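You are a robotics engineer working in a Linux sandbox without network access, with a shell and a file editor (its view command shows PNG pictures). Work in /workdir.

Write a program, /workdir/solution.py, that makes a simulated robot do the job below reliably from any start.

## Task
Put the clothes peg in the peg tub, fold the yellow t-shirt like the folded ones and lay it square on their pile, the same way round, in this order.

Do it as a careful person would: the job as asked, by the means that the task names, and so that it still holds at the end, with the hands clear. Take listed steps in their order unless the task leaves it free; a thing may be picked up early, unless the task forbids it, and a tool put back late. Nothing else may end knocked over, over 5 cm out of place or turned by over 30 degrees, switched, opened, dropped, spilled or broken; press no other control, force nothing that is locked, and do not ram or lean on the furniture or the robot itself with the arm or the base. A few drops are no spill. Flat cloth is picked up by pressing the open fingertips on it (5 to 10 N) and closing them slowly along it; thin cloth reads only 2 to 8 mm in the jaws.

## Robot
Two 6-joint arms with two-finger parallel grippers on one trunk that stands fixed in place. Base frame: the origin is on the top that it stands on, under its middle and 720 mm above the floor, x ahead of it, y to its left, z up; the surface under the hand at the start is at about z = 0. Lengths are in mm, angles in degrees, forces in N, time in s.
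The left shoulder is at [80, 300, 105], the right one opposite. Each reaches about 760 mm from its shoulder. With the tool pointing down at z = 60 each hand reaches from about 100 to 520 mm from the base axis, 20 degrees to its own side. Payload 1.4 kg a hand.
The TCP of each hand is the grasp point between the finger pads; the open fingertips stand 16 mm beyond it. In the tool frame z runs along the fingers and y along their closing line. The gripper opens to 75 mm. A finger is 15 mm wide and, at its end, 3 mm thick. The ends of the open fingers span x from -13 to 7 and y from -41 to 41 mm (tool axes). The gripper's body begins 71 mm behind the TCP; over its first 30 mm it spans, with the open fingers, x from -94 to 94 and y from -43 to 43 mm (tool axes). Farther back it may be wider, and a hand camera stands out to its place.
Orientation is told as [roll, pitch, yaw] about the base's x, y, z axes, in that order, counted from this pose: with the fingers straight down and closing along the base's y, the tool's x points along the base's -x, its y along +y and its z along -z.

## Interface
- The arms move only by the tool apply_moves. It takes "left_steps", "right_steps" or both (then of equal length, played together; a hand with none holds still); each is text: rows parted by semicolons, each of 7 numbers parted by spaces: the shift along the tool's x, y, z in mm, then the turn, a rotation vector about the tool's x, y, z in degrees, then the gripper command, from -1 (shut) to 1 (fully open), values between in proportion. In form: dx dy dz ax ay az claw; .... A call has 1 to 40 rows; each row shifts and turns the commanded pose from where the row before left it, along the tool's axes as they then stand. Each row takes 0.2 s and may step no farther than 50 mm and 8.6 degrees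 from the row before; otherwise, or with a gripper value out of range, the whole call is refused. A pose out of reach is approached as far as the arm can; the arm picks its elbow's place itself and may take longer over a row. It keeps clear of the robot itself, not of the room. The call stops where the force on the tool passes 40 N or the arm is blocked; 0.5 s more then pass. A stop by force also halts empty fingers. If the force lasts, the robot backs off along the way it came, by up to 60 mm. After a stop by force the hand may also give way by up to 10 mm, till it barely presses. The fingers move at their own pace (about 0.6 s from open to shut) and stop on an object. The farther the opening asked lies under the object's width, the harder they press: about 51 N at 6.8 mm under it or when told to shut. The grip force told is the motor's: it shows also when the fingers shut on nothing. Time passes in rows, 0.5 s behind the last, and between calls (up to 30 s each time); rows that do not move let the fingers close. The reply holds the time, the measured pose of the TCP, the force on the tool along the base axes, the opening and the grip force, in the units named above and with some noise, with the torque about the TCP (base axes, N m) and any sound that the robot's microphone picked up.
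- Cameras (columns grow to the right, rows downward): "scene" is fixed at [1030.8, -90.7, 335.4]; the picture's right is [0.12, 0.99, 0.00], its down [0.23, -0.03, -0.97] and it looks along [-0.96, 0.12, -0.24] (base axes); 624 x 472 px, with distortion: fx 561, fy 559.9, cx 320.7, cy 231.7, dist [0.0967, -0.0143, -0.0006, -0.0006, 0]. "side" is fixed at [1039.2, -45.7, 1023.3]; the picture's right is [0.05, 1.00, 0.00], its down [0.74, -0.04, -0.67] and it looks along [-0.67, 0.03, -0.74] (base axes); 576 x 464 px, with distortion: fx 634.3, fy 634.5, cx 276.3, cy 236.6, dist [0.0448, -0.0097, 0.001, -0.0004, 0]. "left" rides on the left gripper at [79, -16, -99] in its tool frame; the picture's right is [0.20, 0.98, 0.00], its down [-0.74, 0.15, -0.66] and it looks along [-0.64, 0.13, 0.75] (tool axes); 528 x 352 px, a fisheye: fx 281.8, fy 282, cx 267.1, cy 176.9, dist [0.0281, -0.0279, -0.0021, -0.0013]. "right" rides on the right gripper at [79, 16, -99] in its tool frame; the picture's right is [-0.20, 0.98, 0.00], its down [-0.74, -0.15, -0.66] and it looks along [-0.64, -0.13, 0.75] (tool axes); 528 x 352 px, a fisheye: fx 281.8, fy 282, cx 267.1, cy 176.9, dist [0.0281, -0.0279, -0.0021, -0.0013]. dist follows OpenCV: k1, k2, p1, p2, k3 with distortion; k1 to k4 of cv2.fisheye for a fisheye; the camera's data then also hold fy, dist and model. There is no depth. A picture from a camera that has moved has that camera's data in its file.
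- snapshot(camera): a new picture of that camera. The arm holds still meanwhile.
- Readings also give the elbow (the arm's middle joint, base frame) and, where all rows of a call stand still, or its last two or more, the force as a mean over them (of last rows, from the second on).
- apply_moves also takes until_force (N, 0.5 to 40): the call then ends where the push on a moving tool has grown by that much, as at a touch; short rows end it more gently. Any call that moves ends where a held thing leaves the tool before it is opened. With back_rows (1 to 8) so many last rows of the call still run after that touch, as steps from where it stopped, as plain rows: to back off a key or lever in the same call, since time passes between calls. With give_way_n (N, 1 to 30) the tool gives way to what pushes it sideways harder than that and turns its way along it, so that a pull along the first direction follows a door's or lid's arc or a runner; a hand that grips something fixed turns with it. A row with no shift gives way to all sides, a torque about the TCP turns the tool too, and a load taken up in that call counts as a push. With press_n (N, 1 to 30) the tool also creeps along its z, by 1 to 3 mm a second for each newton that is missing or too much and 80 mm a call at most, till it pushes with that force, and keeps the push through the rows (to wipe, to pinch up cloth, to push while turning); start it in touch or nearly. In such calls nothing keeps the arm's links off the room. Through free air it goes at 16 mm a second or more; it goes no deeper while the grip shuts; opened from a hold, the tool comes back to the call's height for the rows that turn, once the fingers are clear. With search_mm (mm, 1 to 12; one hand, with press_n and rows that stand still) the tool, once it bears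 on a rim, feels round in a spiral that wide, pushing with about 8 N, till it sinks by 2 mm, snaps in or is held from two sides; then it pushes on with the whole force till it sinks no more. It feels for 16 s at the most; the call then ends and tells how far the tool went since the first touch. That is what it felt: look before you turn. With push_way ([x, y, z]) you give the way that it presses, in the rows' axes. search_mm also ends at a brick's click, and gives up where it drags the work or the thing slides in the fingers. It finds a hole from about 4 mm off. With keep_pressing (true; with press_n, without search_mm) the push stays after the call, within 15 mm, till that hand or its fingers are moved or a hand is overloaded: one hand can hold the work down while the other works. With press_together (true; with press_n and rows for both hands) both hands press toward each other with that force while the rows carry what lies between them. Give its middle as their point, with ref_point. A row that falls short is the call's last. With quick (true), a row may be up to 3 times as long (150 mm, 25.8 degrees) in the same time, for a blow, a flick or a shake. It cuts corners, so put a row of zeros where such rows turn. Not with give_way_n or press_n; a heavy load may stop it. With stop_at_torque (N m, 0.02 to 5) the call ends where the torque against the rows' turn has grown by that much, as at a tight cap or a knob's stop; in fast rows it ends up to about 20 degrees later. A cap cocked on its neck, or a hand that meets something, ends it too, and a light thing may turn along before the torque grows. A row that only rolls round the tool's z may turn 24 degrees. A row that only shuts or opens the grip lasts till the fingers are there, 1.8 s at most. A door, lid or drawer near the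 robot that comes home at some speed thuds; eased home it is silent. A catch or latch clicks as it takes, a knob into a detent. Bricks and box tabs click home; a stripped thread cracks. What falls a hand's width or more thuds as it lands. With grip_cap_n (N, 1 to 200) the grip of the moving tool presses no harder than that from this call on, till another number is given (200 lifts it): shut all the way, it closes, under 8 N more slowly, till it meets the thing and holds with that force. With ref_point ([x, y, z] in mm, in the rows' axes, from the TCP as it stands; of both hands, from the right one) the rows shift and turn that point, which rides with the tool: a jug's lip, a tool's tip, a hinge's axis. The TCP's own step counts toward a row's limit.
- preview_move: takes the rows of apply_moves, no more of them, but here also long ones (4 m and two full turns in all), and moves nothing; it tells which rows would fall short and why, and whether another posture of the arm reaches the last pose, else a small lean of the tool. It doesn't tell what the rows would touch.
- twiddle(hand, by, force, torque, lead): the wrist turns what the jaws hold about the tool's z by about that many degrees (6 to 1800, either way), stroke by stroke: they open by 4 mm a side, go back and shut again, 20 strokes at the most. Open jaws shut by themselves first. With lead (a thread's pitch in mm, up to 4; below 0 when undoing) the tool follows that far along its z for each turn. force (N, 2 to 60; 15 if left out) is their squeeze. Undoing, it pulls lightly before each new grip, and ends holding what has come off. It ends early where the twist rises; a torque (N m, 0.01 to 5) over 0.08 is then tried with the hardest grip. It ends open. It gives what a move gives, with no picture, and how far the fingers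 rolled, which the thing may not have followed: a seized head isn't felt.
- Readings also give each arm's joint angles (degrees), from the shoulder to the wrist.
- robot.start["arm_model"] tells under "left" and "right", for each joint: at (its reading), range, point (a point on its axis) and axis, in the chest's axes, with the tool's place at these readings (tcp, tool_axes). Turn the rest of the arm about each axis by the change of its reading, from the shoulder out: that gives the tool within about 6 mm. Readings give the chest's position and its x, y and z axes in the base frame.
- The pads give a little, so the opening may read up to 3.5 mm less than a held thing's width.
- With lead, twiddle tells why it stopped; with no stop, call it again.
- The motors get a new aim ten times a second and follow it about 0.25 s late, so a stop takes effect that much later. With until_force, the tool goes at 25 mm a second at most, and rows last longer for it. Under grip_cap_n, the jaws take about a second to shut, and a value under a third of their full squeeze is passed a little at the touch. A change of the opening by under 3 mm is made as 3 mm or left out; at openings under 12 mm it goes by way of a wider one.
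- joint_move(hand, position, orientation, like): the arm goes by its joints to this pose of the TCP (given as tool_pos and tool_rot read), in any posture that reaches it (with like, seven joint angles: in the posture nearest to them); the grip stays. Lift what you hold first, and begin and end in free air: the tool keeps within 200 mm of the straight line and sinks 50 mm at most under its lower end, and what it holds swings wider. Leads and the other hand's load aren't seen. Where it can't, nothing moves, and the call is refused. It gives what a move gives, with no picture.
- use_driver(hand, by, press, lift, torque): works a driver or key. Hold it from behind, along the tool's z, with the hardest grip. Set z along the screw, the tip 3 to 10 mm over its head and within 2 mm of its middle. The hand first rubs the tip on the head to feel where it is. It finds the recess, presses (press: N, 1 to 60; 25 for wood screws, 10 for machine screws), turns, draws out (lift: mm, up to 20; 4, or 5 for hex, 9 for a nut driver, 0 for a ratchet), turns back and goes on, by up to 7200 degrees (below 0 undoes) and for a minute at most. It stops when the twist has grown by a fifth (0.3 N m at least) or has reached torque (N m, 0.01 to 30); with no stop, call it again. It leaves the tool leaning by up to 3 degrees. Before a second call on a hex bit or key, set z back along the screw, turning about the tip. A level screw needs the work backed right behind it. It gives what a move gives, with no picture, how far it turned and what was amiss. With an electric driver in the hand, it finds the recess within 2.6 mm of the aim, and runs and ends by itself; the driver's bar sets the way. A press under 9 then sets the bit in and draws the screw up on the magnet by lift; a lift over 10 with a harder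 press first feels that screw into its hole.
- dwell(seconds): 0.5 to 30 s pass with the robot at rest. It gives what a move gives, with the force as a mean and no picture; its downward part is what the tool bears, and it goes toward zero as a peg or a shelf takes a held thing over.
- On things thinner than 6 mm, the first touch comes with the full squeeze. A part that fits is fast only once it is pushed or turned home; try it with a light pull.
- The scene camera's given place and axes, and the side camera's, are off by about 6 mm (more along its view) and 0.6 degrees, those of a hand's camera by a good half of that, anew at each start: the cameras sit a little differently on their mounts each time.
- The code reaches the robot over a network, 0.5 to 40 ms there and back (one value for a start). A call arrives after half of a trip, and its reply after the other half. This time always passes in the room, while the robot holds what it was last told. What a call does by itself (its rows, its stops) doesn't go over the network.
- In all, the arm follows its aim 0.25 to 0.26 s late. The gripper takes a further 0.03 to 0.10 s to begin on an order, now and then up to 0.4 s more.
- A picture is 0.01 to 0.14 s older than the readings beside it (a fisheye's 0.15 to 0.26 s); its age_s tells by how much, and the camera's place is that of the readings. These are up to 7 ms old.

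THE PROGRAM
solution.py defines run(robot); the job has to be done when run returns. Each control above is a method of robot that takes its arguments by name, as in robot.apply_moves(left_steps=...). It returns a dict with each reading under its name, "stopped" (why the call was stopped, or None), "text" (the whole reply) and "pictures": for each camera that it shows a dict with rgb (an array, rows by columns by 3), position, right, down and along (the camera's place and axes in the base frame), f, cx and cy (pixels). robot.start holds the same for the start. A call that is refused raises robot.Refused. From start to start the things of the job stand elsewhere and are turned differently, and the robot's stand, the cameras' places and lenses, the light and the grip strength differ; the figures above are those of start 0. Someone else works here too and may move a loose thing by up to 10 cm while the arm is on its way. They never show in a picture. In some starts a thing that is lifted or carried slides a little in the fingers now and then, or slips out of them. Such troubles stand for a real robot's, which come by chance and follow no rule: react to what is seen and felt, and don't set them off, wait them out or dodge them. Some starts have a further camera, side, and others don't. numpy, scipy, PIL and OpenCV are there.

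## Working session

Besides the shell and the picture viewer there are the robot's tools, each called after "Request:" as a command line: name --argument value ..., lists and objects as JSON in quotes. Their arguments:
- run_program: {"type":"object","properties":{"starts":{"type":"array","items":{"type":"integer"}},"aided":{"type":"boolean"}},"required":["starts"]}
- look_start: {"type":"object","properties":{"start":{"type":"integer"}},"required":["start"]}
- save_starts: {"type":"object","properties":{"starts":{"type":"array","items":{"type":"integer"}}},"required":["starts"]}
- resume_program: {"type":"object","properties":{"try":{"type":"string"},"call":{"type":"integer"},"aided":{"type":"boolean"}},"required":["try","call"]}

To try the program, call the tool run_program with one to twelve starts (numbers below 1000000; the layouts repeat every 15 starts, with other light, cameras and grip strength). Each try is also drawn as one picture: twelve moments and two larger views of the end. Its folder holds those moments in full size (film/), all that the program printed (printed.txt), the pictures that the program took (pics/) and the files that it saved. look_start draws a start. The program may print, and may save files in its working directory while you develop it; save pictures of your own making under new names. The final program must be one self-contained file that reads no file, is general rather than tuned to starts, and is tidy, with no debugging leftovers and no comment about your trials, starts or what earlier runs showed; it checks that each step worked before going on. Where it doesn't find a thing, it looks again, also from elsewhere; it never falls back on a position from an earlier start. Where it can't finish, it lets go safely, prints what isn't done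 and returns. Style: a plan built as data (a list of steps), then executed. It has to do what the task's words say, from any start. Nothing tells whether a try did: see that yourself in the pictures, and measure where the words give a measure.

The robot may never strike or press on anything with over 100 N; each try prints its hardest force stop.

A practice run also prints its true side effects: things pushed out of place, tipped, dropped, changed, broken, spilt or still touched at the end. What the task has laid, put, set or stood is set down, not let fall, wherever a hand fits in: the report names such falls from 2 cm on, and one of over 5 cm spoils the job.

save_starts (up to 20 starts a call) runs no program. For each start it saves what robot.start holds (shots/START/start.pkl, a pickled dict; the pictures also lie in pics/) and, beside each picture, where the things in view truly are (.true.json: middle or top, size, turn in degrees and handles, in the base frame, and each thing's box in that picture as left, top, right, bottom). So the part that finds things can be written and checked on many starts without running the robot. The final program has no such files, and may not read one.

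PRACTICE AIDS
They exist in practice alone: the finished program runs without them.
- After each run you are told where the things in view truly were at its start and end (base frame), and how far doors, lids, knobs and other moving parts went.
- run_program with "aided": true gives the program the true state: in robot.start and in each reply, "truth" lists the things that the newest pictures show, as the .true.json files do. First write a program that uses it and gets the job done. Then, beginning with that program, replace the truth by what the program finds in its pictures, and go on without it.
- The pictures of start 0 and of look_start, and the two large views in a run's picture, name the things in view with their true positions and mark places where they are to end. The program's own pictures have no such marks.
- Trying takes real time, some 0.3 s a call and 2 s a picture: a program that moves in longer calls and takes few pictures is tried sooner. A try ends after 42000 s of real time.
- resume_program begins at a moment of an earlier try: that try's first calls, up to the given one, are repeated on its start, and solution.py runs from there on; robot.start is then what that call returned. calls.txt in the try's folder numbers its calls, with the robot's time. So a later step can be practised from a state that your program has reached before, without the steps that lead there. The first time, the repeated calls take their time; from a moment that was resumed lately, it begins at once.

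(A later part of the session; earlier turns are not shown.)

```bash
cd /workdir && for f in dev/old/e1[0-3].py; do echo "#### $f"; cat $f | cut -c1-220 | head -70; done; for r in 016 017 018 019 020 021 022 023 024 025 026 027 028 029 030 031 032 033 034; do echo $r $(ls runs/${r}_start12 | tr '\n' ' ' | cut -c1-100) $(grep -h '^==' runs/${r}_start12/log.txt 2>/dev/null | tr '\n' ' '); done
```

```text
#### dev/old/e10.py
LOOK=[-15,-12,93,74,31,78]
PARK=[-45,-20,70,70,90,0]
CALIB=[[-4,13,39,36,34,-103],[20,28,30,80,94,-107],[17,10,79,83,99,-88],[60,-29,120,72,146,-109],[52,-36,84,59,124,110],[-77,0,59,84,67,95],[-4,30,65,81,49,96],LOOK]
def survey(hands):
    hands.move({h:[Way(hands.tip(h)+[0,0,130],hands.heading(h))] for h in HANDS})
    pics=[]
    for q in CALIB:
        hands.move({h:[Way(joints=q)] for h in HANDS},rest=2,quick=True,speed=500)
        pics+=[hands.picture(h) for h in HANDS]
    t=time.time(); say(calibrate(hands.arms,pics),time.time()-t)
    for h in HANDS: say(h,np.round(hands.arms[h].errors*np.where(Arm.SPREAD<.1,57.3,1),2).tolist())
    return pics
def run(robot):
    hands=Hands(Spy(robot))
    try:
        pics=survey(hands); top_png('start',pics[::-1][:4])
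        for h,xy,hd,tl in [('left',(130,60),-60,0),('left',(470,400),0,0),('right',(470,-50),10,10),('right',(130,-60),0,0)]:
            for z in(150,30): hands.move({h:[Way((*xy,z),hd,tl,36)]})
            for z in range(9,-18,-3): hands.move({h:[Way((*xy,z),hd,tl)]},fine=True,touching=True,rest=1)
            hands.move({h:[Way((*xy,150),hd,tl,75),Way(joints=LOOK)]},quick=True,speed=500)
    finally: dump(hands)
#### dev/old/e11.py
LOOK=[-15,-12,93,74,31,78]
PARK=[-45,-20,70,70,90,0]
CALIB=[[-4,13,39,36,34,-103],[20,28,30,80,94,-107],[17,10,79,83,99,-88],[60,-29,120,72,146,-109],[52,-36,84,59,124,110],[-77,0,59,84,67,95],[-4,30,65,81,49,96],LOOK]
FAST=dict(quick=True,speed=500)
class XJob:
    def __init__(s,robot): s.hands=Hands(robot)
def survey(job):
    hands=job.hands
    hands.move({h:[Way(hands.tip(h)+[0,0,130],hands.heading(h))] for h in HANDS})
    pics=[]
    for q in CALIB:
        hands.move({h:[Way(joints=q)] for h in HANDS},rest=2,**FAST)
        pics+=[hands.picture(h) for h in HANDS]
    say(calibrate(hands.arms,pics)); job.pics=pics[::-1][:4]; top_png('start',job.pics)
def near(hands,h,xy,hd,period=180,pref=0):
    a=hands.arms[h].azimuth(xy)+pref
    return a+wrap(hd-a,period)
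def peg(job):
    hands=job.hands; h='right'; P=THINGS['clothes peg']; T=THINGS['peg tub']
    p=np.array(P['centre'])[:2]; hd=near(hands,h,p,P['yaw'])
    hands.move({h:[Way((*p,140),hd,0,55)]},**FAST); hands.move({h:[Way((*p,40),hd)]})
    hands.move({h:[Way((*p,4),hd)]},fine=True,speed=120)
    hands.move({h:[Way(opening=0)]},grip_cap_n=15,touching=True)
    t=np.array(T['centre'])[:2]; hd2=near(hands,h,t,T['yaw'],90)
    hands.move({h:[Way((*p,90),hd),Way((*t,90),hd2)]})
    hands.move({h:[Way((*t,10),hd2)]},fine=True,speed=120)
    hands.move({h:[Way(opening=45),Way((*t,90),hd2)]})
    ypark=-305 if THINGS['yellow t-shirt']['centre'][1]>100 else -530
    if t[1]>ypark+20:
        d=56*unit(hd2+90); g=t+d; goal=np.array([np.clip(t[0],270,380),ypark])+d
        hands.move({h:[Way((*g,90),hd2,0,30)]}); hands.move({h:[Way((*g,28),hd2)]},fine=True)
        hands.move({h:[Way(opening=0)]},grip_cap_n=25,touching=True)
        hands.move({h:[Way((*g,38),hd2),Way((*goal,38),hd2),Way((*goal,27),hd2)]},speed=150,touching=True)
        hands.move({h:[Way(opening=30),Way((*goal,120),hd2)]},grip_cap_n=200)
    else: hands.move({h:[Way((*t,120),hd2)]},grip_cap_n=200)
    hands.move({h:[Way(joints=LOOK,opening=75)]},**FAST)
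def pinch(job,grabs,opening=30,force=8,z=0,idle={}):
    hands=job.hands
    W=lambda f:{h:f(h,np.array(xy[:2]),hd) for h,(xy,hd) in grabs.items()}
    hands.move(W(lambda h,xy,hd:[Way((*xy,z+110),hd,0,opening),Way((*xy,z+35),hd)]),**FAST)
    k=lambda h,xy:np.interp(hands.arms[h].radius(xy),[180,420,540],[1.1,.55,.33])
    hands.move(W(lambda h,xy,hd:[Way((*xy,z+12),hd)]),fine=True)
    hands.move(W(lambda h,xy,hd:[Way((*xy,z+2),hd,press=force,rows=2),Way(),Way(opening=0)]),fine=True,touching=True)
    say('pinched',{h:hands.opening(h) for h in grabs})
def depth_map(pics):
    y,u=yellow_from_above(pics); return ndimage.distance_transform_edt(y)*CELL
def spot(depth,tip,hd,opening=30,margin=6):
    c=np.array(tip[:2])+np.stack(np.meshgrid(np.arange(-70,71,2),np.arange(-70,71,2)),-1).reshape(-1,2)
    ok=np.min([sample(depth,c+a*unit(hd)+b*unit(hd+90)) for a in(-6,6) for b in(-opening/2-2,opening/2+2)],0)>=margin
    c=c[ok]; return c[np.argmin(np.linalg.norm(c-tip[:2],axis=1))]
def look(job,name,hs=HANDS):
    hands=job.hands; hands.move({h:[Way(joints=LOOK,opening=75)] for h in hs},rest=2,**FAST)
    job.pics=[hands.picture(h) for h in hs]; top_png(name,job.pics); snap(hands,'side')
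def first(job):
    hands=job.hands; d=depth_map(job.pics); tip=corner(3); h='left'
    hd=near(hands,h,tip,bearing(np.array(THINGS['yellow t-shirt']['centre'])-tip)); xy=spot(d,tip,hd); say('spot',I(xy),I(tip),hd)
    hands.move({'right':[Way(joints=PARK)]},**FAST)
    pinch(job,{h:(xy,hd)})
    hands.move({h:[Way((*xy,120),hd)]})
def hang(job):
    hands=job.hands; h='left'
    hands.move({h:[Way((330,0,350),None,40),Way((330,-110,570),None,90)]},speed=400,quick=True); snap(hands,'side','scene')
def band(job):
    hands=job.hands; h='left'
    hands.move({h:[Way((330,-60,470),None,70),Way((340,120,300),None,30),Way((350,330,130),None,0)]},speed=300,quick=True); snap(hands,'side','scene')
    look(job,'band',['right'])
def second(job):
    hands=job.hands; d=depth_map(job.pics); tip=corner(1); h='right'
    hd=near(hands,h,tip,bearing(hands.tip('left')-tip)); xy=spot(d,tip,hd); say('spot',I(xy),I(tip),hd)
    pinch(job,{h:(xy,hd)})
#### dev/old/e12.py
def tilt_lay(job):
    hands=job.hands; x=255; yl=245; yr=-225
    P=lambda d,zl,zr,e=0:(Way((x+d,yl-e,zl),None,np.interp(zl,[60,270],[0,40])),Way((x+d,yr,zr),None,np.interp(zr,[60,450],[0,64])))
    both(job,[P(0,280,455)],rest=4,speed=150); snap(hands,'scene')
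    both(job,[P(10,245,420),P(70,180,355),P(160,90,265),P(230,25,195,10)],speed=200); snap(hands,'side')
    both(job,[(Way(opening=45),Way((520,yr+20,130),None,20)),(Way((x+230,yl,120),None,10),Way((525,yr+30,100),None,20))],speed=200)
    release(job,['right']); look(job,'laid')
def spair(x,z,s,y=0,out=None):
    o=np.interp(z,[40,220,400,480],[.1,28,62,80]) if out is None else out
    return (Way((x,y+s,z),-90,out=o),Way((x,y-s,z),90,out=o))
def shoulders(job):
    hands=job.hands
    pinch2(job,{'left':((452,148),-132),'right':((256,-8),75)},n=0,z=1)
    both(job,[(Way((440,165,110),-120,out=10),Way((280,-30,110),80,out=5)),spair(400,300,135,30),spair(480,480,135)],speed=300)
    s=140
    for _ in range(5):
        both(job,[spair(480,480,s)],touching=True,speed=150)
        got=norm(hands.tip('left')-hands.tip('right'))/2; say('half span',s,got)
        if s-got>7: break
        s+=10
    job.s=got-2; snap(hands,'side','scene')
def lay_x(job):
    hands=job.hands; s=job.s
    both(job,[spair(555,470,s)],rest=4,speed=150)
    both(job,[spair(555,420,s),spair(490,340,s),spair(350,205,s),spair(200,65,s),spair(135,16,s)],speed=200); snap(hands,'side')
    release(job,opening=30); look(job,'laid')
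def bpair(x,z,s,hd,y=0):
    o=np.interp(z,[40,220,400,480],[.1,28,62,80])
    return (Way((x,y+s,z),-hd,out=o),Way((x,y-s,z),hd,out=o))
def lay_b(job):
    hands=job.hands; s=job.s; y=22
    both(job,[bpair(555,480,s,115,y)],rest=4,speed=150); snap(hands,'side')
    both(job,[bpair(555,440,s,115,y),bpair(490,370,s,125,y),bpair(350,235,s,135,y),bpair(200,95,s,135,y)],speed=200); snap(hands,'side')
    both(job,[bpair(130,35,s,130,y),bpair(100,16,s,125,y)],speed=200)
    release(job,opening=30); look(job,'laid')
def mask(job):
    y,u=yellow_from_above(job.pics); lab,n=ndimage.label(y); k=lab[tuple(np.int32(to_cells((250,0))))]
    return lab==k
def half_x(job):
    hands=job.hands; m=mask(job); P=GRID[m]
    xn=np.percentile(P[:,0],.3); row=P[abs(P[:,0]-490)<10]; yl,yr=row[:,1].max(),row[:,1].min(); say('neck',xn,'edges',yl,yr,'far',P[:,0].max())
    xg=505; g=xn+485-xg; xf=xn+18+g; job.xn=xn; job.y0=(yl+yr)/2
    pinch2(job,{'left':((xg,yl-10),-15),'right':((xg,yr+10),15)},n=0)
    L=(xg-xf)/2
    W=lambda x,z,t,hd:(Way((x,yl-16,z),-hd,t),Way((x,yr+16,z),hd,t))
    both(job,[W(xg-35,70,5,15),W(xg-L*.7,L*.75,25,15),W(xg-L*1.2,L*.72,30,15),W(xf+45,70,25,10),W(xf,22,20,10)],speed=200); snap(hands,'side')
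    release(job,opening=30); look(job,'half')
def sleeves2(job):
    hands=job.hands
    pinch2(job,{'left':((512,140),-125),'right':((243,-66),88)},n=0,z=1)
    both(job,[(Way((480,185,110),-110,out=15),Way((270,-90,110),88,out=5)),spair(400,300,170,20),spair(480,470,175)],speed=300)
    s=185
    for _ in range(5):
        both(job,[spair(480,470,s)],touching=True,speed=150)
        got=norm(hands.tip('left')-hands.tip('right'))/2; say('half span',s,got)
        if s-got>7: break
        s+=10
    job.s=got-2; snap(hands,'side')
def lay_c(job):
    hands=job.hands; s=job.s; y=0
    both(job,[bpair(555,460,s,90,y)],rest=4,speed=150)
    both(job,[bpair(555,420,s,90,y),bpair(490,350,s,90,y),bpair(350,215,s,90,y),bpair(220,100,s,95,y)],speed=200); snap(hands,'side')
    both(job,[bpair(160,60,s,110,y),bpair(160,14,s,110,y)],speed=200); snap(hands,'side')
def fold_sleeves(job):
    hands=job.hands; s=job.s; x=160; u=110; R=s-u
    W=lambda sg,d,z,hd=110,o=.1:Way((x,sg*d,z),-sg*hd,out=o)
    both(job,[(W(1,s-20,R*.6),W(-1,s-20,R*.6)),(W(1,u+20,R,o=20),W(-1,u+20,R,o=20)),(W(1,u-R*.6,R*.7,o=30),W(-1,u+30,R,o=10)),(W(1,u-R+4,22,o=30),W(-1,u+30,R,o=10))],speed=150); snap(hands,'side')
    both(job,[(Way(opening=30),Way()),(W(1,u-R+40,100,o=30),Way()),(W(1,150,170,90,o=20),Way())],speed=250)
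    both(job,[(Way(),W(-1,u-R*.6,R*.7,o=30)),(Way(),W(-1,u-R+4,26,o=30))],speed=150)
    release(job,['right'],opening=30); look(job,'sleeves')
#### dev/old/e13.py
def scoop(job,edge,inward,hd,deg=50,opening=50,depth=30,h='left'):
    """lower finger slides under the edge"""
    hands=job.hands; d=at_height(unit(inward),0); e=at_height(edge,0); a=np.radians(deg)
    up=d*np.cos(a)+np.array([0,0,np.sin(a)])
    def W(s,z,op,**k):
        w=lean(e+d*s+[0,0,z]+up*(op/2+2),hd,inward,deg); w.opening=op
        for n,v in k.items(): setattr(w,n,v)
        return w
    hands.move({h:[W(-25,110,opening),W(-25,30,opening)]},rest=1,**FAST)
    hands.move({h:[W(-22,10,opening)]},fine=True)
    hands.move({h:[W(-18,0,opening,press=3,rows=2),W(depth,0,opening,press=3)]},fine=True,touching=True,speed=100); snap(hands,'side','scene',h)
    hands.move({h:[W(depth,1,12,rows=4),Way(opening=0)]},fine=True,touching=True)
def t2grab(job):
    scoop(job,(162,108),-90,0)
def t2carry(job):
    hands=job.hands; h='left'; c=np.array([208,552.]); yaw=111; b=unit(yaw)
    hands.move({h:[lean((170,50,90),0,-90,40),lean((200,0,200),0,-90,30),lean((300,30,280),0,-60,35),Way((370,250,320),0,50)]},speed=200); snap(hands,'side','scene')
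    P=lambda s,z,d:lean((*(c+b*s),62+z),yaw-90,yaw,d)
    hands.move({h:[P(60,250,60),P(95,225,60)]},speed=200,rest=2); snap(hands,'side','scene')
    hands.move({h:[P(80,180,55),P(0,110,50),P(-60,45,45),P(-82,14,45)]},speed=130); snap(hands,'side','scene')
    hands.move({h:[Way(opening=25),P(-125,25,45),P(-150,120,30)]},speed=150)
    hands.move({h:[Way((260,480,260),60,40)]},rest=2); job.pics=[hands.picture(h)]; snap(hands,'side','scene')
def TW(tip,hd,tilt=0,ln=0,roll=0,**k):
    w=Way(tip,hd,**k); w.tool=turn_z(hd)@turn([0,-1,0],tilt)@turn([1,0,0],ln)@DOWN@turn_z(roll); return w
def half3(job):
    hands=job.hands; yl,yr=122,-92; yc=(yl+yr)/2; s=(yl-yr)/2-14; xg=512
    pinch2(job,{'left':((xg,yc+s),-5),'right':((xg,yc-s),5)},n=0,opening=40,z=1)
    def W(x,z,ln,roll,t=0,y=5,s=s-4): return (TW((x,y+s,z),0,t,-ln,roll),TW((x,y-s,z),0,t,ln,-roll))
    job.W=None
    both(job,[W(515,70,25,15,15,y=10),W(510,150,45,45,25),W(500,205,50,70,30)],speed=150,rest=2); snap(hands,'side','scene')
    xn=corner(4)[0]-20; say('neck top',xn); y=corner(4)[1]; xf=xn+245; R=241-28
    A=lambda a,k=1:(xf+R*np.cos(np.radians(a)),R*np.sin(np.radians(a))*k+18)
    both(job,[W(*A(95,.85),50,100,20,y),W(*A(130,.8),50,130,5,y),W(*A(160,.7),50,155,0,y),W(*A(180),50,165,0,y)],speed=150); snap(hands,'side')
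    both(job,[(Way(opening=20),)*2,W(xf-R,50,50,165,0,y,s+40),W(xf-R+30,150,30,120,0,y,s+80)],speed=200)
    look(job,'half')
def t4(job):
    hands=job.hands; h='left'; n=corner(4); g=np.array([n[0]+14,n[1]]); tau=20
    hands.move({'right':[Way(joints=PARK)]},**FAST)
    W=lambda z,ln=10,**k:TW((*g,z),-90,tau,ln,**k)
    hands.move({h:[W(120,opening=50),W(50)]},rest=2,**FAST); hands.move({h:[W(30)]},fine=True)
    hands.move({h:[W(8,press=7,rows=2),W(4,press=8,opening=0)]},fine=True,touching=True)
    hands.move({h:[TW((g[0]+25,g[1],90),-90,tau,30),TW((g[0]+110,g[1],210),-90,tau,25),TW((g[0]+190,g[1]+30,300),-80,tau+15,10)]},speed=180); snap(hands,'side','scene')
    c=np.array([208,552.]); yaw=111; a=unit(yaw-90)
    P=lambda s,z,d,t=tau:TW((*(c+a*s),62+z),yaw,t,-d)
    hands.move({h:[TW((440,300,320),10,45),P(125,255,25,35)]},speed=200,rest=4); snap(hands,'side')
    hands.move({h:[P(125,215,25,30),P(50,150,30),P(-40,70,35),P(-90,22,40)]},speed=130); snap(hands,'side')
    hands.move({h:[Way(opening=22),P(-120,40,40),P(-130,120,20)]},speed=150)
    hands.move({h:[Way((170,440,250),50,10)]},rest=2); job.pics=[hands.picture(h)]
    hands.move({h:[Way(joints=LOOK)]},**FAST); snap(hands,'side')
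def bent_tilt(arm,tip,hd,ln,tilt=0,bend=42):
    for t in np.r_[tilt:60:2.]:
        R=TW(tip,hd,t,ln).tool; q,m=arm.inverse(tip-R@TIP,R)
        if m>MARGIN and q[2]+arm.crook>bend: return t
    return tilt
def nip(job,grabs,opening=40,depth=26,ln=12,force=8,tilt=0):
    """grabs: hand -> (edge point, heading, side): the cloth lies toward heading+90*side"""
    hands=job.hands; T={h:bent_tilt(hands.arms[h],at_height(e,50),hd,ln*sd,tilt) for h,(e,hd,sd) in grabs.items()}
    def W(z,op=opening,**k):
        out={}
        for h,(e,hd,sd) in grabs.items():
            xy=np.array(e)+unit(hd+90*sd)*(depth-op/2-2)
            out[h]=TW((*xy,z+(op/2+2)*np.sin(np.radians(ln))+7*np.sin(np.radians(T[h]))),hd,T[h],ln*sd,opening=op,**k)
        return out
    go=lambda L,**k:hands.move({h:[w[h] for w in L] for h in grabs},**k)
    go([W(120),W(75)],**FAST); go([W(38)]); go([W(15)],fine=True)
    go([W(2,press=force-1,rows=2),W(1,12,press=force,rows=3),W(0,4,press=force)],fine=True,touching=True)
    return T
def half3(job):
    hands=job.hands; yl,yr=122,-88; yc=(yl+yr)/2; s=(yl-yr)/2-20; xg=510
    nip(job,{'left':((xg,yl),0,-1),'right':((xg,yr),0,1)})
016 calls.txt film film.png log.txt pics printed.txt rec.pkl solution.py state_067_lay12.pkl top_066_lai == lay12
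017 calls.txt film film.png log.txt pics printed.txt rec.pkl solution.py state_073_diag12.pkl state_080_ == diag12 == lay_away
018 calls.txt film film.png log.txt pics printed.txt rec.pkl solution.py state_080_lay_toward.pkl top_07 == lay_toward
019 calls.txt film film.png log.txt pics printed.txt rec.pkl solution.py state_082_lay_away.pkl top_081_ == lay_away
020 calls.txt film film.png log.txt pics printed.txt rec.pkl solution.py state_090_side12.pkl == side12
021 calls.txt film film.png log.txt pics printed.txt rec.pkl solution.py state_100_lay_flap.pkl top_099_ == lay_flap
022 calls.txt film film.png log.txt pics printed.txt rec.pkl solution.py state_088_tip12.pkl state_098_l == tip12 == lay_tip
023 calls.txt film film.png log.txt pics printed.txt rec.pkl solution.py state_118_sleeves.pkl top_117_s == sleeves == half
024 calls.txt film film.png log.txt pics printed.txt rec.pkl solution.py state_084_tilt_lay.pkl top_083_ == tilt_lay
025 calls.txt film film.png log.txt pics printed.txt rec.pkl solution.py state_093_shoulders.pkl state_1 == shoulders == lay_x
026 calls.txt film film.png log.txt pics printed.txt rec.pkl solution.py state_103_lay_b.pkl state_113_h == lay_b == half_x
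027 calls.txt film film.png log.txt pics printed.txt rec.pkl solution.py state_093_sleeves2.pkl state_09 == sleeves2 == lay_c == fold_sleeves
028 calls.txt film film.png log.txt pics printed.txt rec.pkl solution.py state_103_let_go.pkl state_113_ == let_go == hems == sleeves3
029 calls.txt film film.png log.txt pics printed.txt rec.pkl solution.py state_131_sleeve_r.pkl state_14 == sleeve_r == half2
030 calls.txt film film.png log.txt pics printed.txt rec.pkl solution.py state_151_t2grab.pkl state_165_ == t2grab == t2carry
031 log.txt pics printed.txt solution.py == half3
032 calls.txt film film.png log.txt pics printed.txt rec.pkl solution.py == half3
033 calls.txt film film.png log.txt pics printed.txt rec.pkl solution.py state_147_half3.pkl state_164_t == half3 == t4
034 calls.txt film film.png log.txt pics printed.txt rec.pkl solution.py state_164_page.pkl == page
```

```bash
cd /workdir && python3 - <<'P'
import cv2,numpy as np,glob
fs=[f'runs/043_start119/pics/{n}_side.png' for n in ('209','211','216','223','225','235')]
ims=[cv2.imread(f)[90:400,60:500] for f in fs]
cv2.imwrite('view/a.png',np.vstack([np.hstack(ims[:3]),np.hstack(ims[3:])]))
P
```

```text
(no output)
```

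View /workdir/view/a.png

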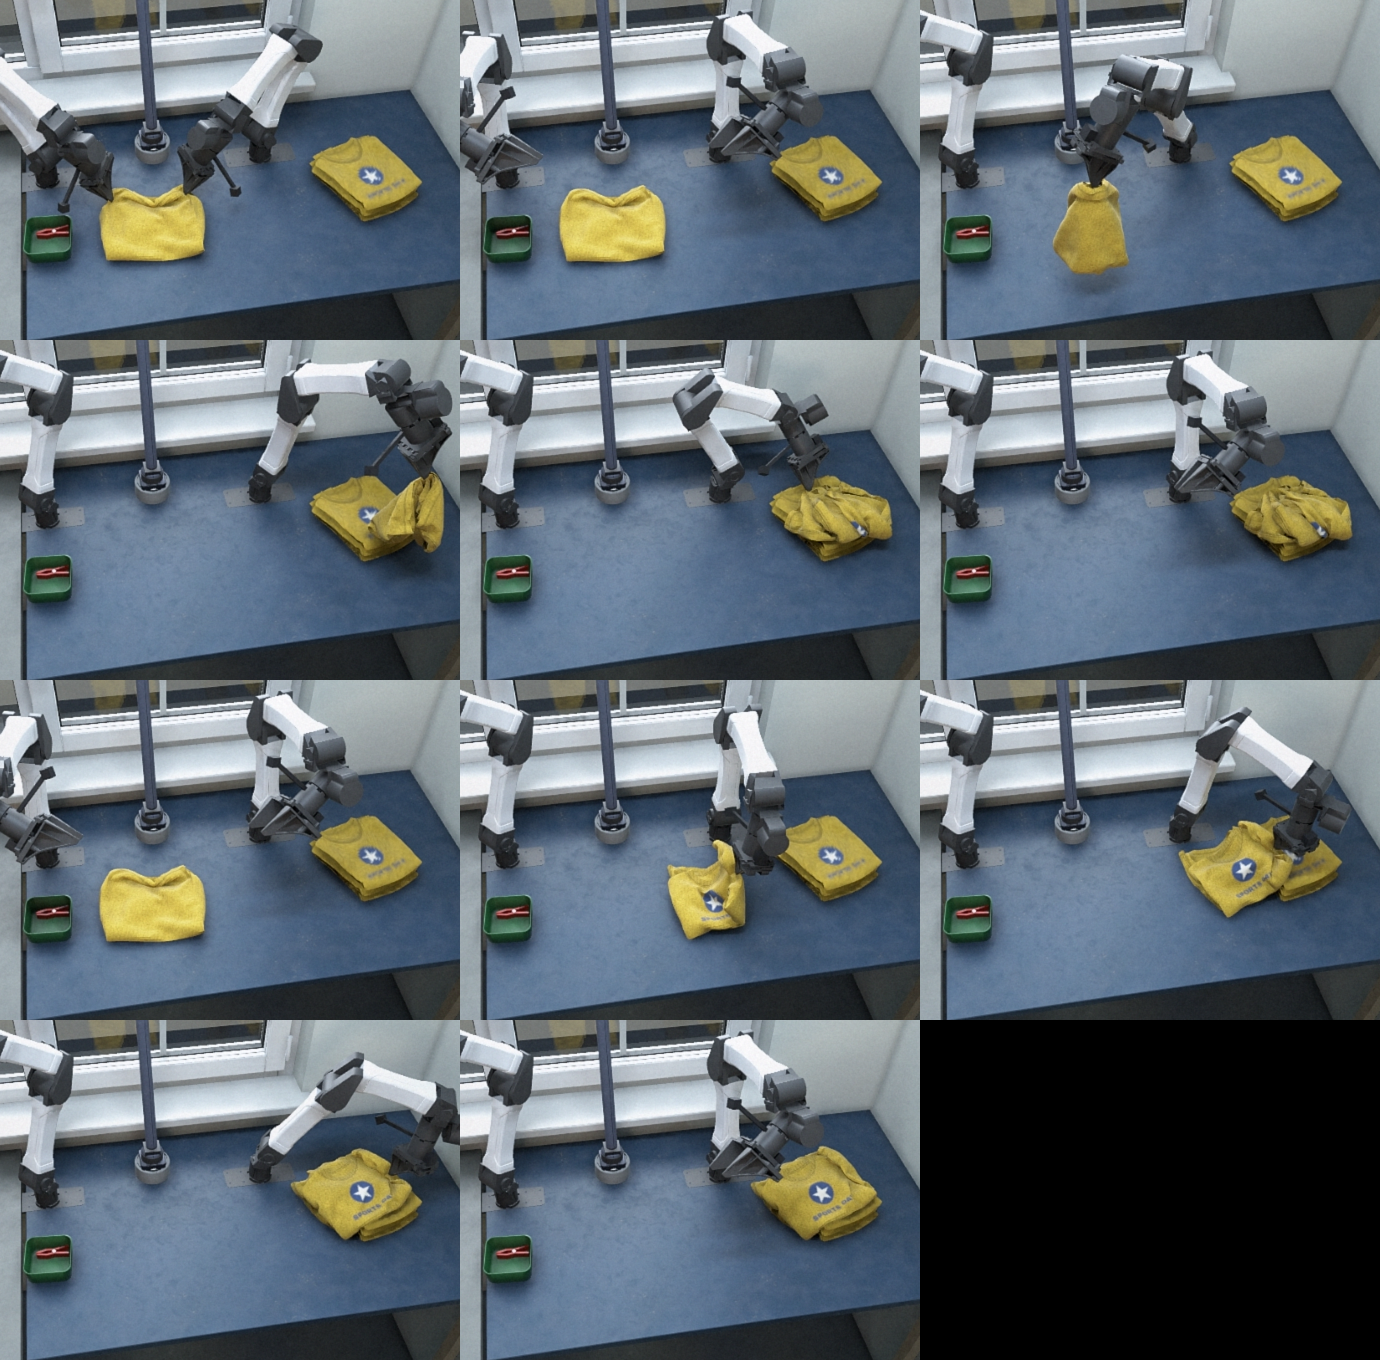

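```bash
cd /workdir && sed -n '/^def page/,$p' runs/034_start12/solution.py | cut -c1-240 | grep -v RESUME | head -30; ls runs/034_start12/pics runs/033_start12/pics | grep -v json | tr '\n' ' '; python3 - <<'P'
import cv2,numpy as np,glob
ims=[]
for r in ('033','034'):
    fs=sorted(glob.glob(f'runs/{r}_start12/pics/*_side.png'))[-6:]
    ims+=[cv2.imread(f)[60:400,100:560] for f in fs]
    while len(ims)%3: ims.append(ims[0]*0)
cv2.imwrite('view/a.png',np.vstack([np.hstack(ims[i:i+3]) for i in range(0,len(ims),3)]))
P
```

```text
def page(job):
    hands=job.hands; h='left'
    hands.move({'right':[Way(joints=PARK)]},**FAST)
    T=nip(job,{h:((262,-143),0,1)},opening=45,depth=32,ln=0)[h]
    c=np.array([208,552.]); yaw=111; b=unit(yaw)
    hands.move({h:[TW((262,-90,100),0,T,-15),TW((275,20,185),0,20,-25),TW((295,150,185),0,25,-20),TW((305,280,130),5,10,-10)]},speed=300,quick=True); snap(hands,'side','scene')
    P=lambda s,z,d=0:TW((*(c+b*s-8*unit(21)),62+z),yaw-90,0,d)
    hands.move({h:[P(-170,70),P(-90,60),P(-30,28)]},speed=180); snap(hands,'side')
    hands.move({h:[P(20,20),P(92,18,-15)]},speed=150); snap(hands,'side')
    hands.move({h:[Way(opening=30),P(125,40,-10),P(130,110,0)]},speed=150)
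    hands.move({h:[Way(joints=[-55,-5,75,88,90,0],opening=75)]},rest=2,**FAST); job.pics=[hands.picture(h)]
    hands.move({h:[Way(joints=LOOK)]},**FAST); snap(hands,'side')


def run(robot): play(robot,XJob,[page])
runs/033_start12/pics: 164_side.png 170_side.png 173_side.png 174_scene.png 176_side.png 179_left.png 180_right.png 181_side.png 189_side.png 190_scene.png 192_side.png 194_side.png 198_left.png 200_side.png  runs/034_start12/pics: 182_side.png 190_side.png 191_scene.png 193_side.png 195_side.png 198_left.png 200_side.png 
```

View /workdir/view/a.png

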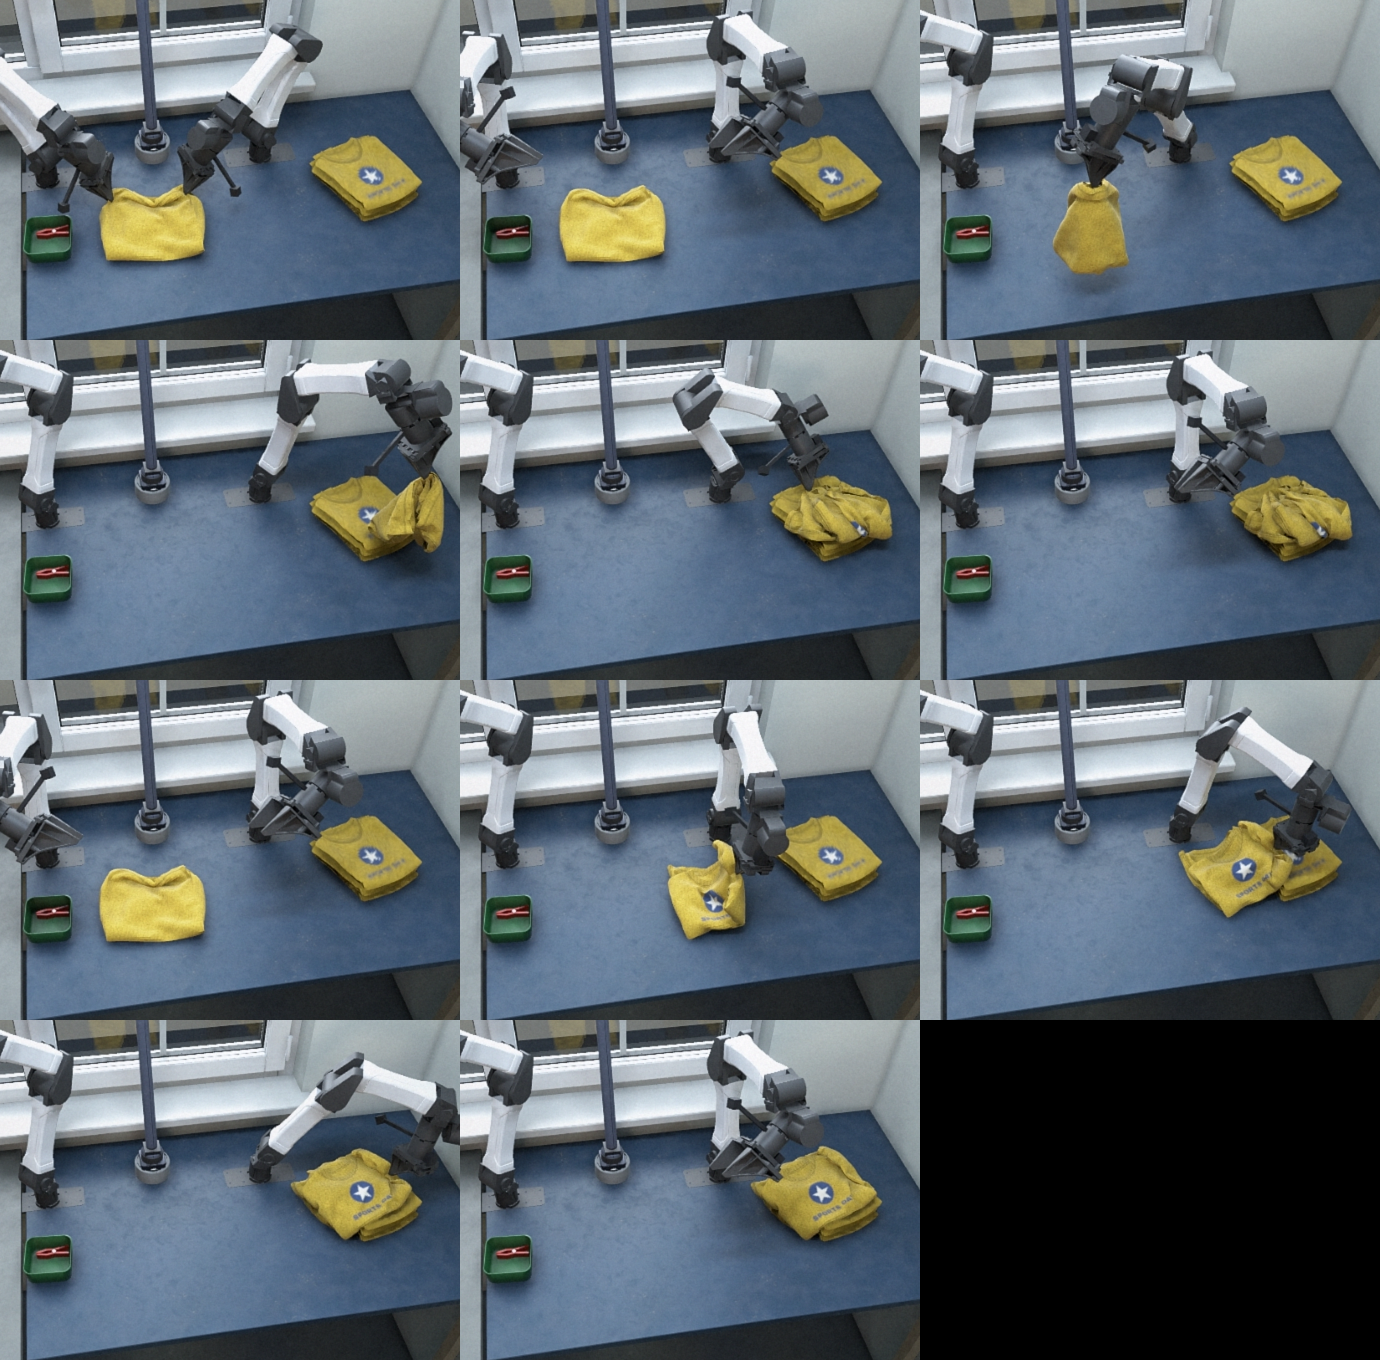

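```bash
cd /workdir && cat dev/src/e_shirt.py dev/src/d_vision.py
```

```text
# ---------------------------------------------------------------- seeing the shirt

# Half of a t-shirt's outline: from the collar's top toward the hem, and out from the middle line.
PATTERN = np.array([[20, 0], [15, 33], [0, 54], [37, 161], [113, 272], [196, 210], [175, 170], [483, 174], [483, 0]], float)
EDGES = ("neck", "neck", "shoulder", "sleeve", "cuff", "armpit", "side", "hem")
TELLING = dict(neck=1.5, shoulder=1.0, sleeve=0.8, cuff=0.6, armpit=0.6, side=0.2, hem=0.15)
LENGTH, HALF_WIDTH = PATTERN[-2]
TOP_EDGE = 296.0  # along the shoulder, from the collar's middle to a sleeve's tip
BADGE = 140.0  # from the collar's top to the badge on the chest


def pattern_points():
    """Points along the outline, their outward normals, the edges that they lie on and their sides."""
    rows = []
    for start, end, edge in zip(PATTERN, PATTERN[1:], EDGES):
        count = int(np.ceil(norm(end - start) / 12))
        for share in (np.arange(count) + 0.5) / count:
            rows += [((start + share * (end - start)) * [1, side], unit(bearing(end - start) + 90) * [1, side], edge, side)
                     for side in (1, -1)]
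    return [np.array(column) for column in zip(*rows)]


POINTS, NORMALS, EDGE_OF, SIDE_OF = pattern_points()
WEIGHTS = np.array([TELLING[edge] for edge in EDGE_OF]) / sum(TELLING[edge] for edge in EDGE_OF)
OUTLINE = np.r_[PATTERN, PATTERN[-2:0:-1] * [1, -1]]


class Cloth:
    """The shirt's silhouette on the table."""

    def __init__(self, pictures, table, pile, z=3.0):
        shown, self.bare = coloured(pictures, YELLOW, z, beside=pile)
        near = np.abs(table.local(GRID)[..., 1]) < table.size[1] / 2
        found = patches(cv2.morphologyEx(np.uint8(shown & near), cv2.MORPH_OPEN, disc(3)), 8000)
        if not found:
            raise Trouble("the t-shirt isn't to be seen")
        self.mask = found[0]
        prints = patches(cv2.morphologyEx(np.uint8(self.mask & self.bare), cv2.MORPH_CLOSE, disc(6)), 1200)
        self.badge = GRID[prints[0]].mean(0) if prints else None
        self.face = -1 if prints else 1  # 1 where the back is up
        self.depth = ndimage.gaussian_filter(
            CELL * (ndimage.distance_transform_edt(self.mask) - ndimage.distance_transform_edt(~self.mask)), 1.0)
        self.slope = np.gradient(ndimage.gaussian_filter(self.depth, 2.5), CELL)
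        cells = max(cv2.findContours(np.uint8(self.mask), cv2.RETR_EXTERNAL, cv2.CHAIN_APPROX_NONE)[0], key=len)[:, 0, ::-1]
        self.rim = cells * CELL + CORNER

    def inward(self, xy):
        slope = np.stack([sample(part, xy) for part in self.slope], -1)
        return slope / (np.linalg.norm(slope, axis=-1, keepdims=True) + 1e-9)

    def nearest(self, xy):
        return self.rim[np.linalg.norm(self.rim - xy, axis=1).argmin()]

    def around(self, xy, radius):
        """The middle of the cloth within a radius."""
        points = GRID[self.mask]
        return points[np.linalg.norm(points - xy, axis=1) < radius].mean(0)

    def outermost(self, toward, slack=12.0):
        """The corner, or the middle of the edge, that lies farthest toward a bearing."""
        reach = self.rim @ unit(toward)
        near = np.linalg.norm(self.rim - self.rim[reach.argmax()], axis=1) < 110
        chosen = self.rim[near & (reach > reach.max() - slack)]
        return chosen[np.abs((chosen - chosen.mean(0)) @ unit(toward + 90)).argmin()]

    def tips(self):
        """The points where the silhouette sticks out."""
        filling = sample(ndimage.gaussian_filter(np.float32(self.mask), 22 / CELL), self.rim)
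        return self.rim[(filling == ndimage.minimum_filter1d(filling, 31, mode="wrap")) & (filling < 0.4)]

    def crossing(self, start, toward, reach=400):
        """Where a line from a point on the cloth leaves it."""
        line = start + np.r_[0:reach:1.0][:, None] * unit(toward)
        return line[np.argmax(np.r_[sample(self.depth, line)[:-1] < 0, True])]

    def top_edge(self):
        """The rim on the robot's side, from its right end to its left end, in steps of a millimetre."""
        ring = ndimage.gaussian_filter1d(self.rim, 2, axis=0, mode="wrap")
        ring = np.roll(ring, -(ring @ unit(-112)).argmax(), 0)
        last = max((ring @ unit(100)).argmax(), 1)
        edge = min(ring[:last + 1], np.r_[ring[:1], ring[:last - 1:-1]], key=lambda part: part[:, 0].mean())
        along = np.r_[0, np.cumsum(np.linalg.norm(np.diff(edge, axis=0), axis=1))]
        return np.stack([np.interp(np.r_[0:along[-1]], along, column) for column in edge.T], -1)

    def rectangle(self, heading):
        """The rectangle that most of the rim follows."""
        rough = Box.round(self.rim).facing(heading)
        fit = optimize.least_squares(lambda p: Box(p[:2], p[2], p[3:]).outside(self.rim),
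                                     np.r_[rough.middle, rough.heading, rough.size], loss="soft_l1", f_scale=4).x
        return Box(fit[:2], fit[2], fit[3:])

    def hem(self):
        """A straight edge as long as the hem, with square corners: a frame at its middle, headed into the cloth."""
        found = []
        for first, second in permutations(self.tips(), 2):
            width = norm(second - first)
            hem = Box((first + second) / 2, wrap(bearing(second - first) - 90), np.array([0, width]))
            edge = np.r_[hem.point(0, np.linspace(-0.5, 0.5, 12) * width), hem.point(np.r_[20:90:15], width / 2),
                         hem.point(np.r_[20:90:15], -width / 2)]
            off = np.abs(sample(self.depth, edge)).mean()
            if 280 < width < 385 and off < 14 and sample(self.depth, hem.point(50, 0)) > 25 and abs(unit(hem.heading)[0]) > 0.5:
                found.append((off, hem))
        return min(found, key=lambda item: item[0])[1] if found else None

    def agreement(self, poses, slack=8.0):
        """For poses (x, y, heading) of the pattern, how well each of its points lies on the silhouette's edge."""
        cos, sin = unit(poses[..., 2:])
        turned = [np.stack([v[:, 0] * cos - v[:, 1] * sin, v[:, 0] * sin + v[:, 1] * cos], -1) for v in (POINTS, NORMALS)]
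        points = turned[0] + poses[..., None, :2]
        facing = np.maximum(-(self.inward(points) * turned[1]).sum(-1), 0)
        return facing ** 2 / (1 + (sample(self.depth, points) / slack) ** 2)

    def merit(self, poses, slack=8.0):
        """How well poses of the pattern fit the silhouette and, if it shows, the badge on the chest."""
        merit = self.agreement(poses, slack) @ WEIGHTS
        if self.badge is not None:
            off = np.linalg.norm(poses[..., :2] + BADGE * np.moveaxis(unit(poses[..., 2]), 0, -1) - self.badge, axis=-1)
            merit = merit - 0.3 * np.clip(off / 40 - 1, 0, 1)
        return merit

    def lie(self):
        """The pattern's best pose, as a frame at the collar's top headed to the hem, and how well it fits."""
        rim = self.rim[::5]
        outward = np.degrees(np.arctan2(*-self.inward(rim).T[::-1]))
        poses = []
        for index in np.flatnonzero(np.isin(EDGE_OF, ("shoulder", "sleeve"))).reshape(-1, 2)[2::5].ravel():
            heading = outward - bearing(NORMALS[index])
            poses.append(np.c_[rim - norm(POINTS[index]) * unit(heading + bearing(POINTS[index])).T, heading])
        poses = np.concatenate(poses)
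        found = []
        for pose in poses[np.argsort(-self.merit(poses, 14))[:12]]:
            fit = optimize.minimize(lambda p: -self.merit(p), pose, method="Nelder-Mead", options=dict(
                initial_simplex=pose + np.r_[np.zeros((1, 3)), np.diag([8, 8, 3])], xatol=0.3, fatol=0.002))
            frame = Box(fit.x[:2], wrap(fit.x[2]), np.zeros(2))
            inside = cv2.dilate(np.uint8(filled(frame.point(*OUTLINE.T))), disc(15)) > 0
            found.append((frame, -fit.fun - 0.5 * np.mean(~inside[self.mask])))
        return max(found, key=lambda item: item[1])

    def matched(self, frame, edges, side=None, slack=10.0):
        """How well some edges of the pattern lie on the silhouette's edge, from 0 to 1."""
        chosen = np.isin(EDGE_OF, edges) & (side is None or SIDE_OF == side)
        return self.agreement(np.r_[frame.middle, frame.heading], slack)[chosen].mean()


# ---------------------------------------------------------------- seeing the table

CELL = 2.0
CORNER = np.array([-80.0, -760.0])
GRID = np.stack(np.meshgrid(np.arange(370), np.arange(830), indexing="ij"), -1) * CELL + CORNER
PEG_HEIGHT, TUB_HEIGHT = 17.0, 50.0


def to_cells(xy):
    return (np.asarray(xy) - CORNER) / CELL


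def sample(grid_values, xy):
    cells = np.moveaxis(to_cells(xy), -1, 0)
    return ndimage.map_coordinates(np.float32(grid_values), cells.reshape(2, -1), order=1, mode="nearest").reshape(cells.shape[1:])


def channels(rgb):
    return np.moveaxis(cv2.GaussianBlur(np.float32(rgb), (0, 0), 0.7), -1, 0)


def yellowness(rgb):
    red, green, blue = channels(rgb)
    return (np.minimum(red, green) - blue) / (np.maximum(red, green) + blue + 20)


def redness(rgb):
    red, green, blue = channels(rgb)
    return (red - green - np.maximum(green - blue, 0)) / (red + green + 20)


def greenness(rgb):
    red, green, blue = channels(rgb)
    return (green - np.maximum(red, blue)) / (green + np.maximum(red, blue) + 20)


def blueness(rgb):
    red, _, blue = channels(rgb)
    return (blue - red) / (blue + red + 20)


def table_coloured(rgb):
    return (blueness(rgb) > 0.14) & (greenness(rgb) < 0.02)


YELLOW, RED, GREEN = (yellowness, 0.13), (redness, 0.04), (greenness, 0.07)


def from_above(picture, values, z=0.0, steepest=0.5, grid=GRID):
    """A picture's values laid on a level, and where that level is in view."""
    points = np.dstack([grid, np.broadcast_to(z, grid.shape[:2])])
    pixels = np.float32(picture.project(points))
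    seen = cv2.remap(np.float32(picture.free), pixels, None, cv2.INTER_LINEAR) > 0.99
    seen &= picture.position[2] - z > steepest * np.linalg.norm(points - picture.position, axis=-1)
    return cv2.remap(np.float32(values), pixels, None, cv2.INTER_LINEAR), seen


def filled(corners):
    cells = np.int32(np.round(8 * to_cells(corners)[:, ::-1]))
    return cv2.fillPoly(np.zeros(GRID.shape[:2], np.uint8), [cells], 1, shift=3) > 0


def hidden_by(box, eye):
    """The part of the table that a box covers, as seen from a place."""
    foot = box.corners(8)
    corners = np.r_[foot, eye[:2] + (foot - eye[:2]) * eye[2] / max(eye[2] - box.top, 20)]
    return filled(cv2.convexHull(np.float32(corners))[:, 0])


def coloured(pictures, colour, z, beside=None):
    """Where a colour lies on a level: some picture shows it and none the bare table. Also where the table is bare."""
    measure, limit = colour
    shown, bare = np.zeros((2, *GRID.shape[:2]), bool)
    for picture in pictures:
        values, seen = from_above(picture, np.dstack([measure(picture.rgb), table_coloured(picture.rgb)]), z)
        if beside:
            seen &= ~hidden_by(beside, picture.position)
        shown |= seen & (values[..., 0] > limit)
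        bare |= seen & (values[..., 0] <= limit) & (ndimage.maximum_filter(values[..., 1], 7) > 0.5)
    return shown & ~bare, bare


def disc(radius):
    width = 2 * int(radius / CELL) + 1
    return cv2.getStructuringElement(cv2.MORPH_ELLIPSE, (width, width))


def patches(mask, least):
    """The mask's connected parts of at least this area, holes filled, largest first."""
    labels, count = ndimage.label(ndimage.binary_fill_holes(mask))
    areas = np.bincount(labels.ravel(), minlength=count + 1)[1:] * CELL ** 2
    return [labels == index + 1 for index in np.argsort(-areas) if areas[index] >= least]


def find_table(pictures):
    """The rectangle that holds the most blue and the least of anything else."""
    votes = np.zeros(GRID.shape[:2])
    for picture in pictures:
        values, seen = from_above(picture, np.dstack([blueness(picture.rgb), yellowness(picture.rgb)]))
        seen &= values[..., 1] < YELLOW[1]
        near = seen & (np.abs(GRID - [280, 0]).max(-1) < 300) & (values[..., 0] > 0.14)
        if near.sum() > 1000:
            votes += seen * np.sign(values[..., 0] - 0.62 * np.median(values[near, 0]))
    points, votes = GRID[GRID[..., 0] > 150], np.sign(votes)[GRID[..., 0] > 150]

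    def reach(values, weights):
        order = np.argsort(values)
        order = order[values[order] > 0]
        total = np.cumsum(weights[order])
        return values[order][total.argmax()]

    def fit(heading):
        x, y = (points @ unit(heading), points @ unit(heading + 90))
        front = reach(x, votes * (np.abs(y) < 350))
        left, right = (reach(sign * y, votes * (x < front)) for sign in (1, -1))
        box = Box(np.zeros(2), heading, np.array([front + 100, left + right]))
        box.middle = box.point((front - 100) / 2, (left - right) / 2)
        return votes[box.outside(points) < 0].sum(), box

    return max((fit(heading) for heading in np.r_[-6:6.1:0.5]), key=lambda found: found[0])[1]


def find_peg(pictures, table, z=PEG_HEIGHT / 2):
    mask = coloured(pictures, RED, z)[0]
    for patch in patches(cv2.morphologyEx(np.uint8(mask), cv2.MORPH_CLOSE, disc(7)), 400):
        points = GRID[patch]
        along = np.linalg.eigh(np.cov(points.T))[1][:, 1]
        peg = Box(np.zeros(2), bearing(along), np.zeros(2), PEG_HEIGHT)
        local = peg.local(points)
        peg.middle, peg.size = peg.point((local[:, 0].min() + local[:, 0].max()) / 2, local[:, 1].mean()), np.ptp(local, axis=0)
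        if 50 < peg.size[0] < 120 and peg.size[1] < 50 and table.outside(peg.middle) < -10:
            return peg
    return None


def find_tub(pictures, table):
    mask = coloured(pictures, GREEN, TUB_HEIGHT)[0] & (table.outside(GRID) < 20)
    for patch in patches(cv2.morphologyEx(np.uint8(mask), cv2.MORPH_OPEN, disc(3)), 2500):
        tub = Box.round(GRID[patch], TUB_HEIGHT)
        if tub.size.min() > 80 and np.ptp(tub.size) < 20:
            return tub
    return None


def find_piles(pictures, table, top):
    """Rectangles round the large yellow patches, headed away from the robot, with how well they are filled."""
    mask = ndimage.binary_fill_holes(coloured(pictures, YELLOW, top)[0] & (table.outside(GRID) < 10))
    found = []
    for patch in patches(cv2.morphologyEx(np.uint8(mask), cv2.MORPH_OPEN, disc(32)), 10000):
        near = mask & (Box.round(GRID[patch]).outside(GRID) < 15)
        points = GRID[cv2.morphologyEx(np.uint8(near), cv2.MORPH_OPEN, disc(10)) > 0]
        box = Box.round(points, top).facing(0)
        hull = cv2.contourArea(cv2.convexHull(np.float32(points)))
        found.append((hull / box.size.prod(), box, len(points) * CELL ** 2 / box.size.prod()))
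    return [item[1:] for item in sorted(found, key=lambda item: -item[0])]


def lies_in(picture, table, box, colour, z):
    """Whether a picture shows a colour in a box, and next to none of it round about."""
    off = box.outside(GRID[coloured([picture], colour, z)[0] & (table.outside(GRID) < -25)])
    return (off < 10).sum() * CELL ** 2 > 300 and (off < 10).sum() > 0.93 * (off < 60).sum()


def level_of(pictures, box):
    """The height at which two pictures agree best about the print in the middle of a box."""
    grid = box.point(*np.meshgrid(np.r_[-60:100:2.0], np.r_[-70:70:2.0]))
    tints = [blueness(picture.rgb) for picture in pictures]

    def likeness(z):
        (a, seen_a), (b, seen_b) = (from_above(picture, tint, z, grid=grid) for picture, tint in zip(pictures, tints))
        both = seen_a & seen_b
        return np.corrcoef(a[both], b[both])[0, 1] if both.mean() > 0.3 else -1

    return max(np.r_[10:150:1.0], key=likeness)
```

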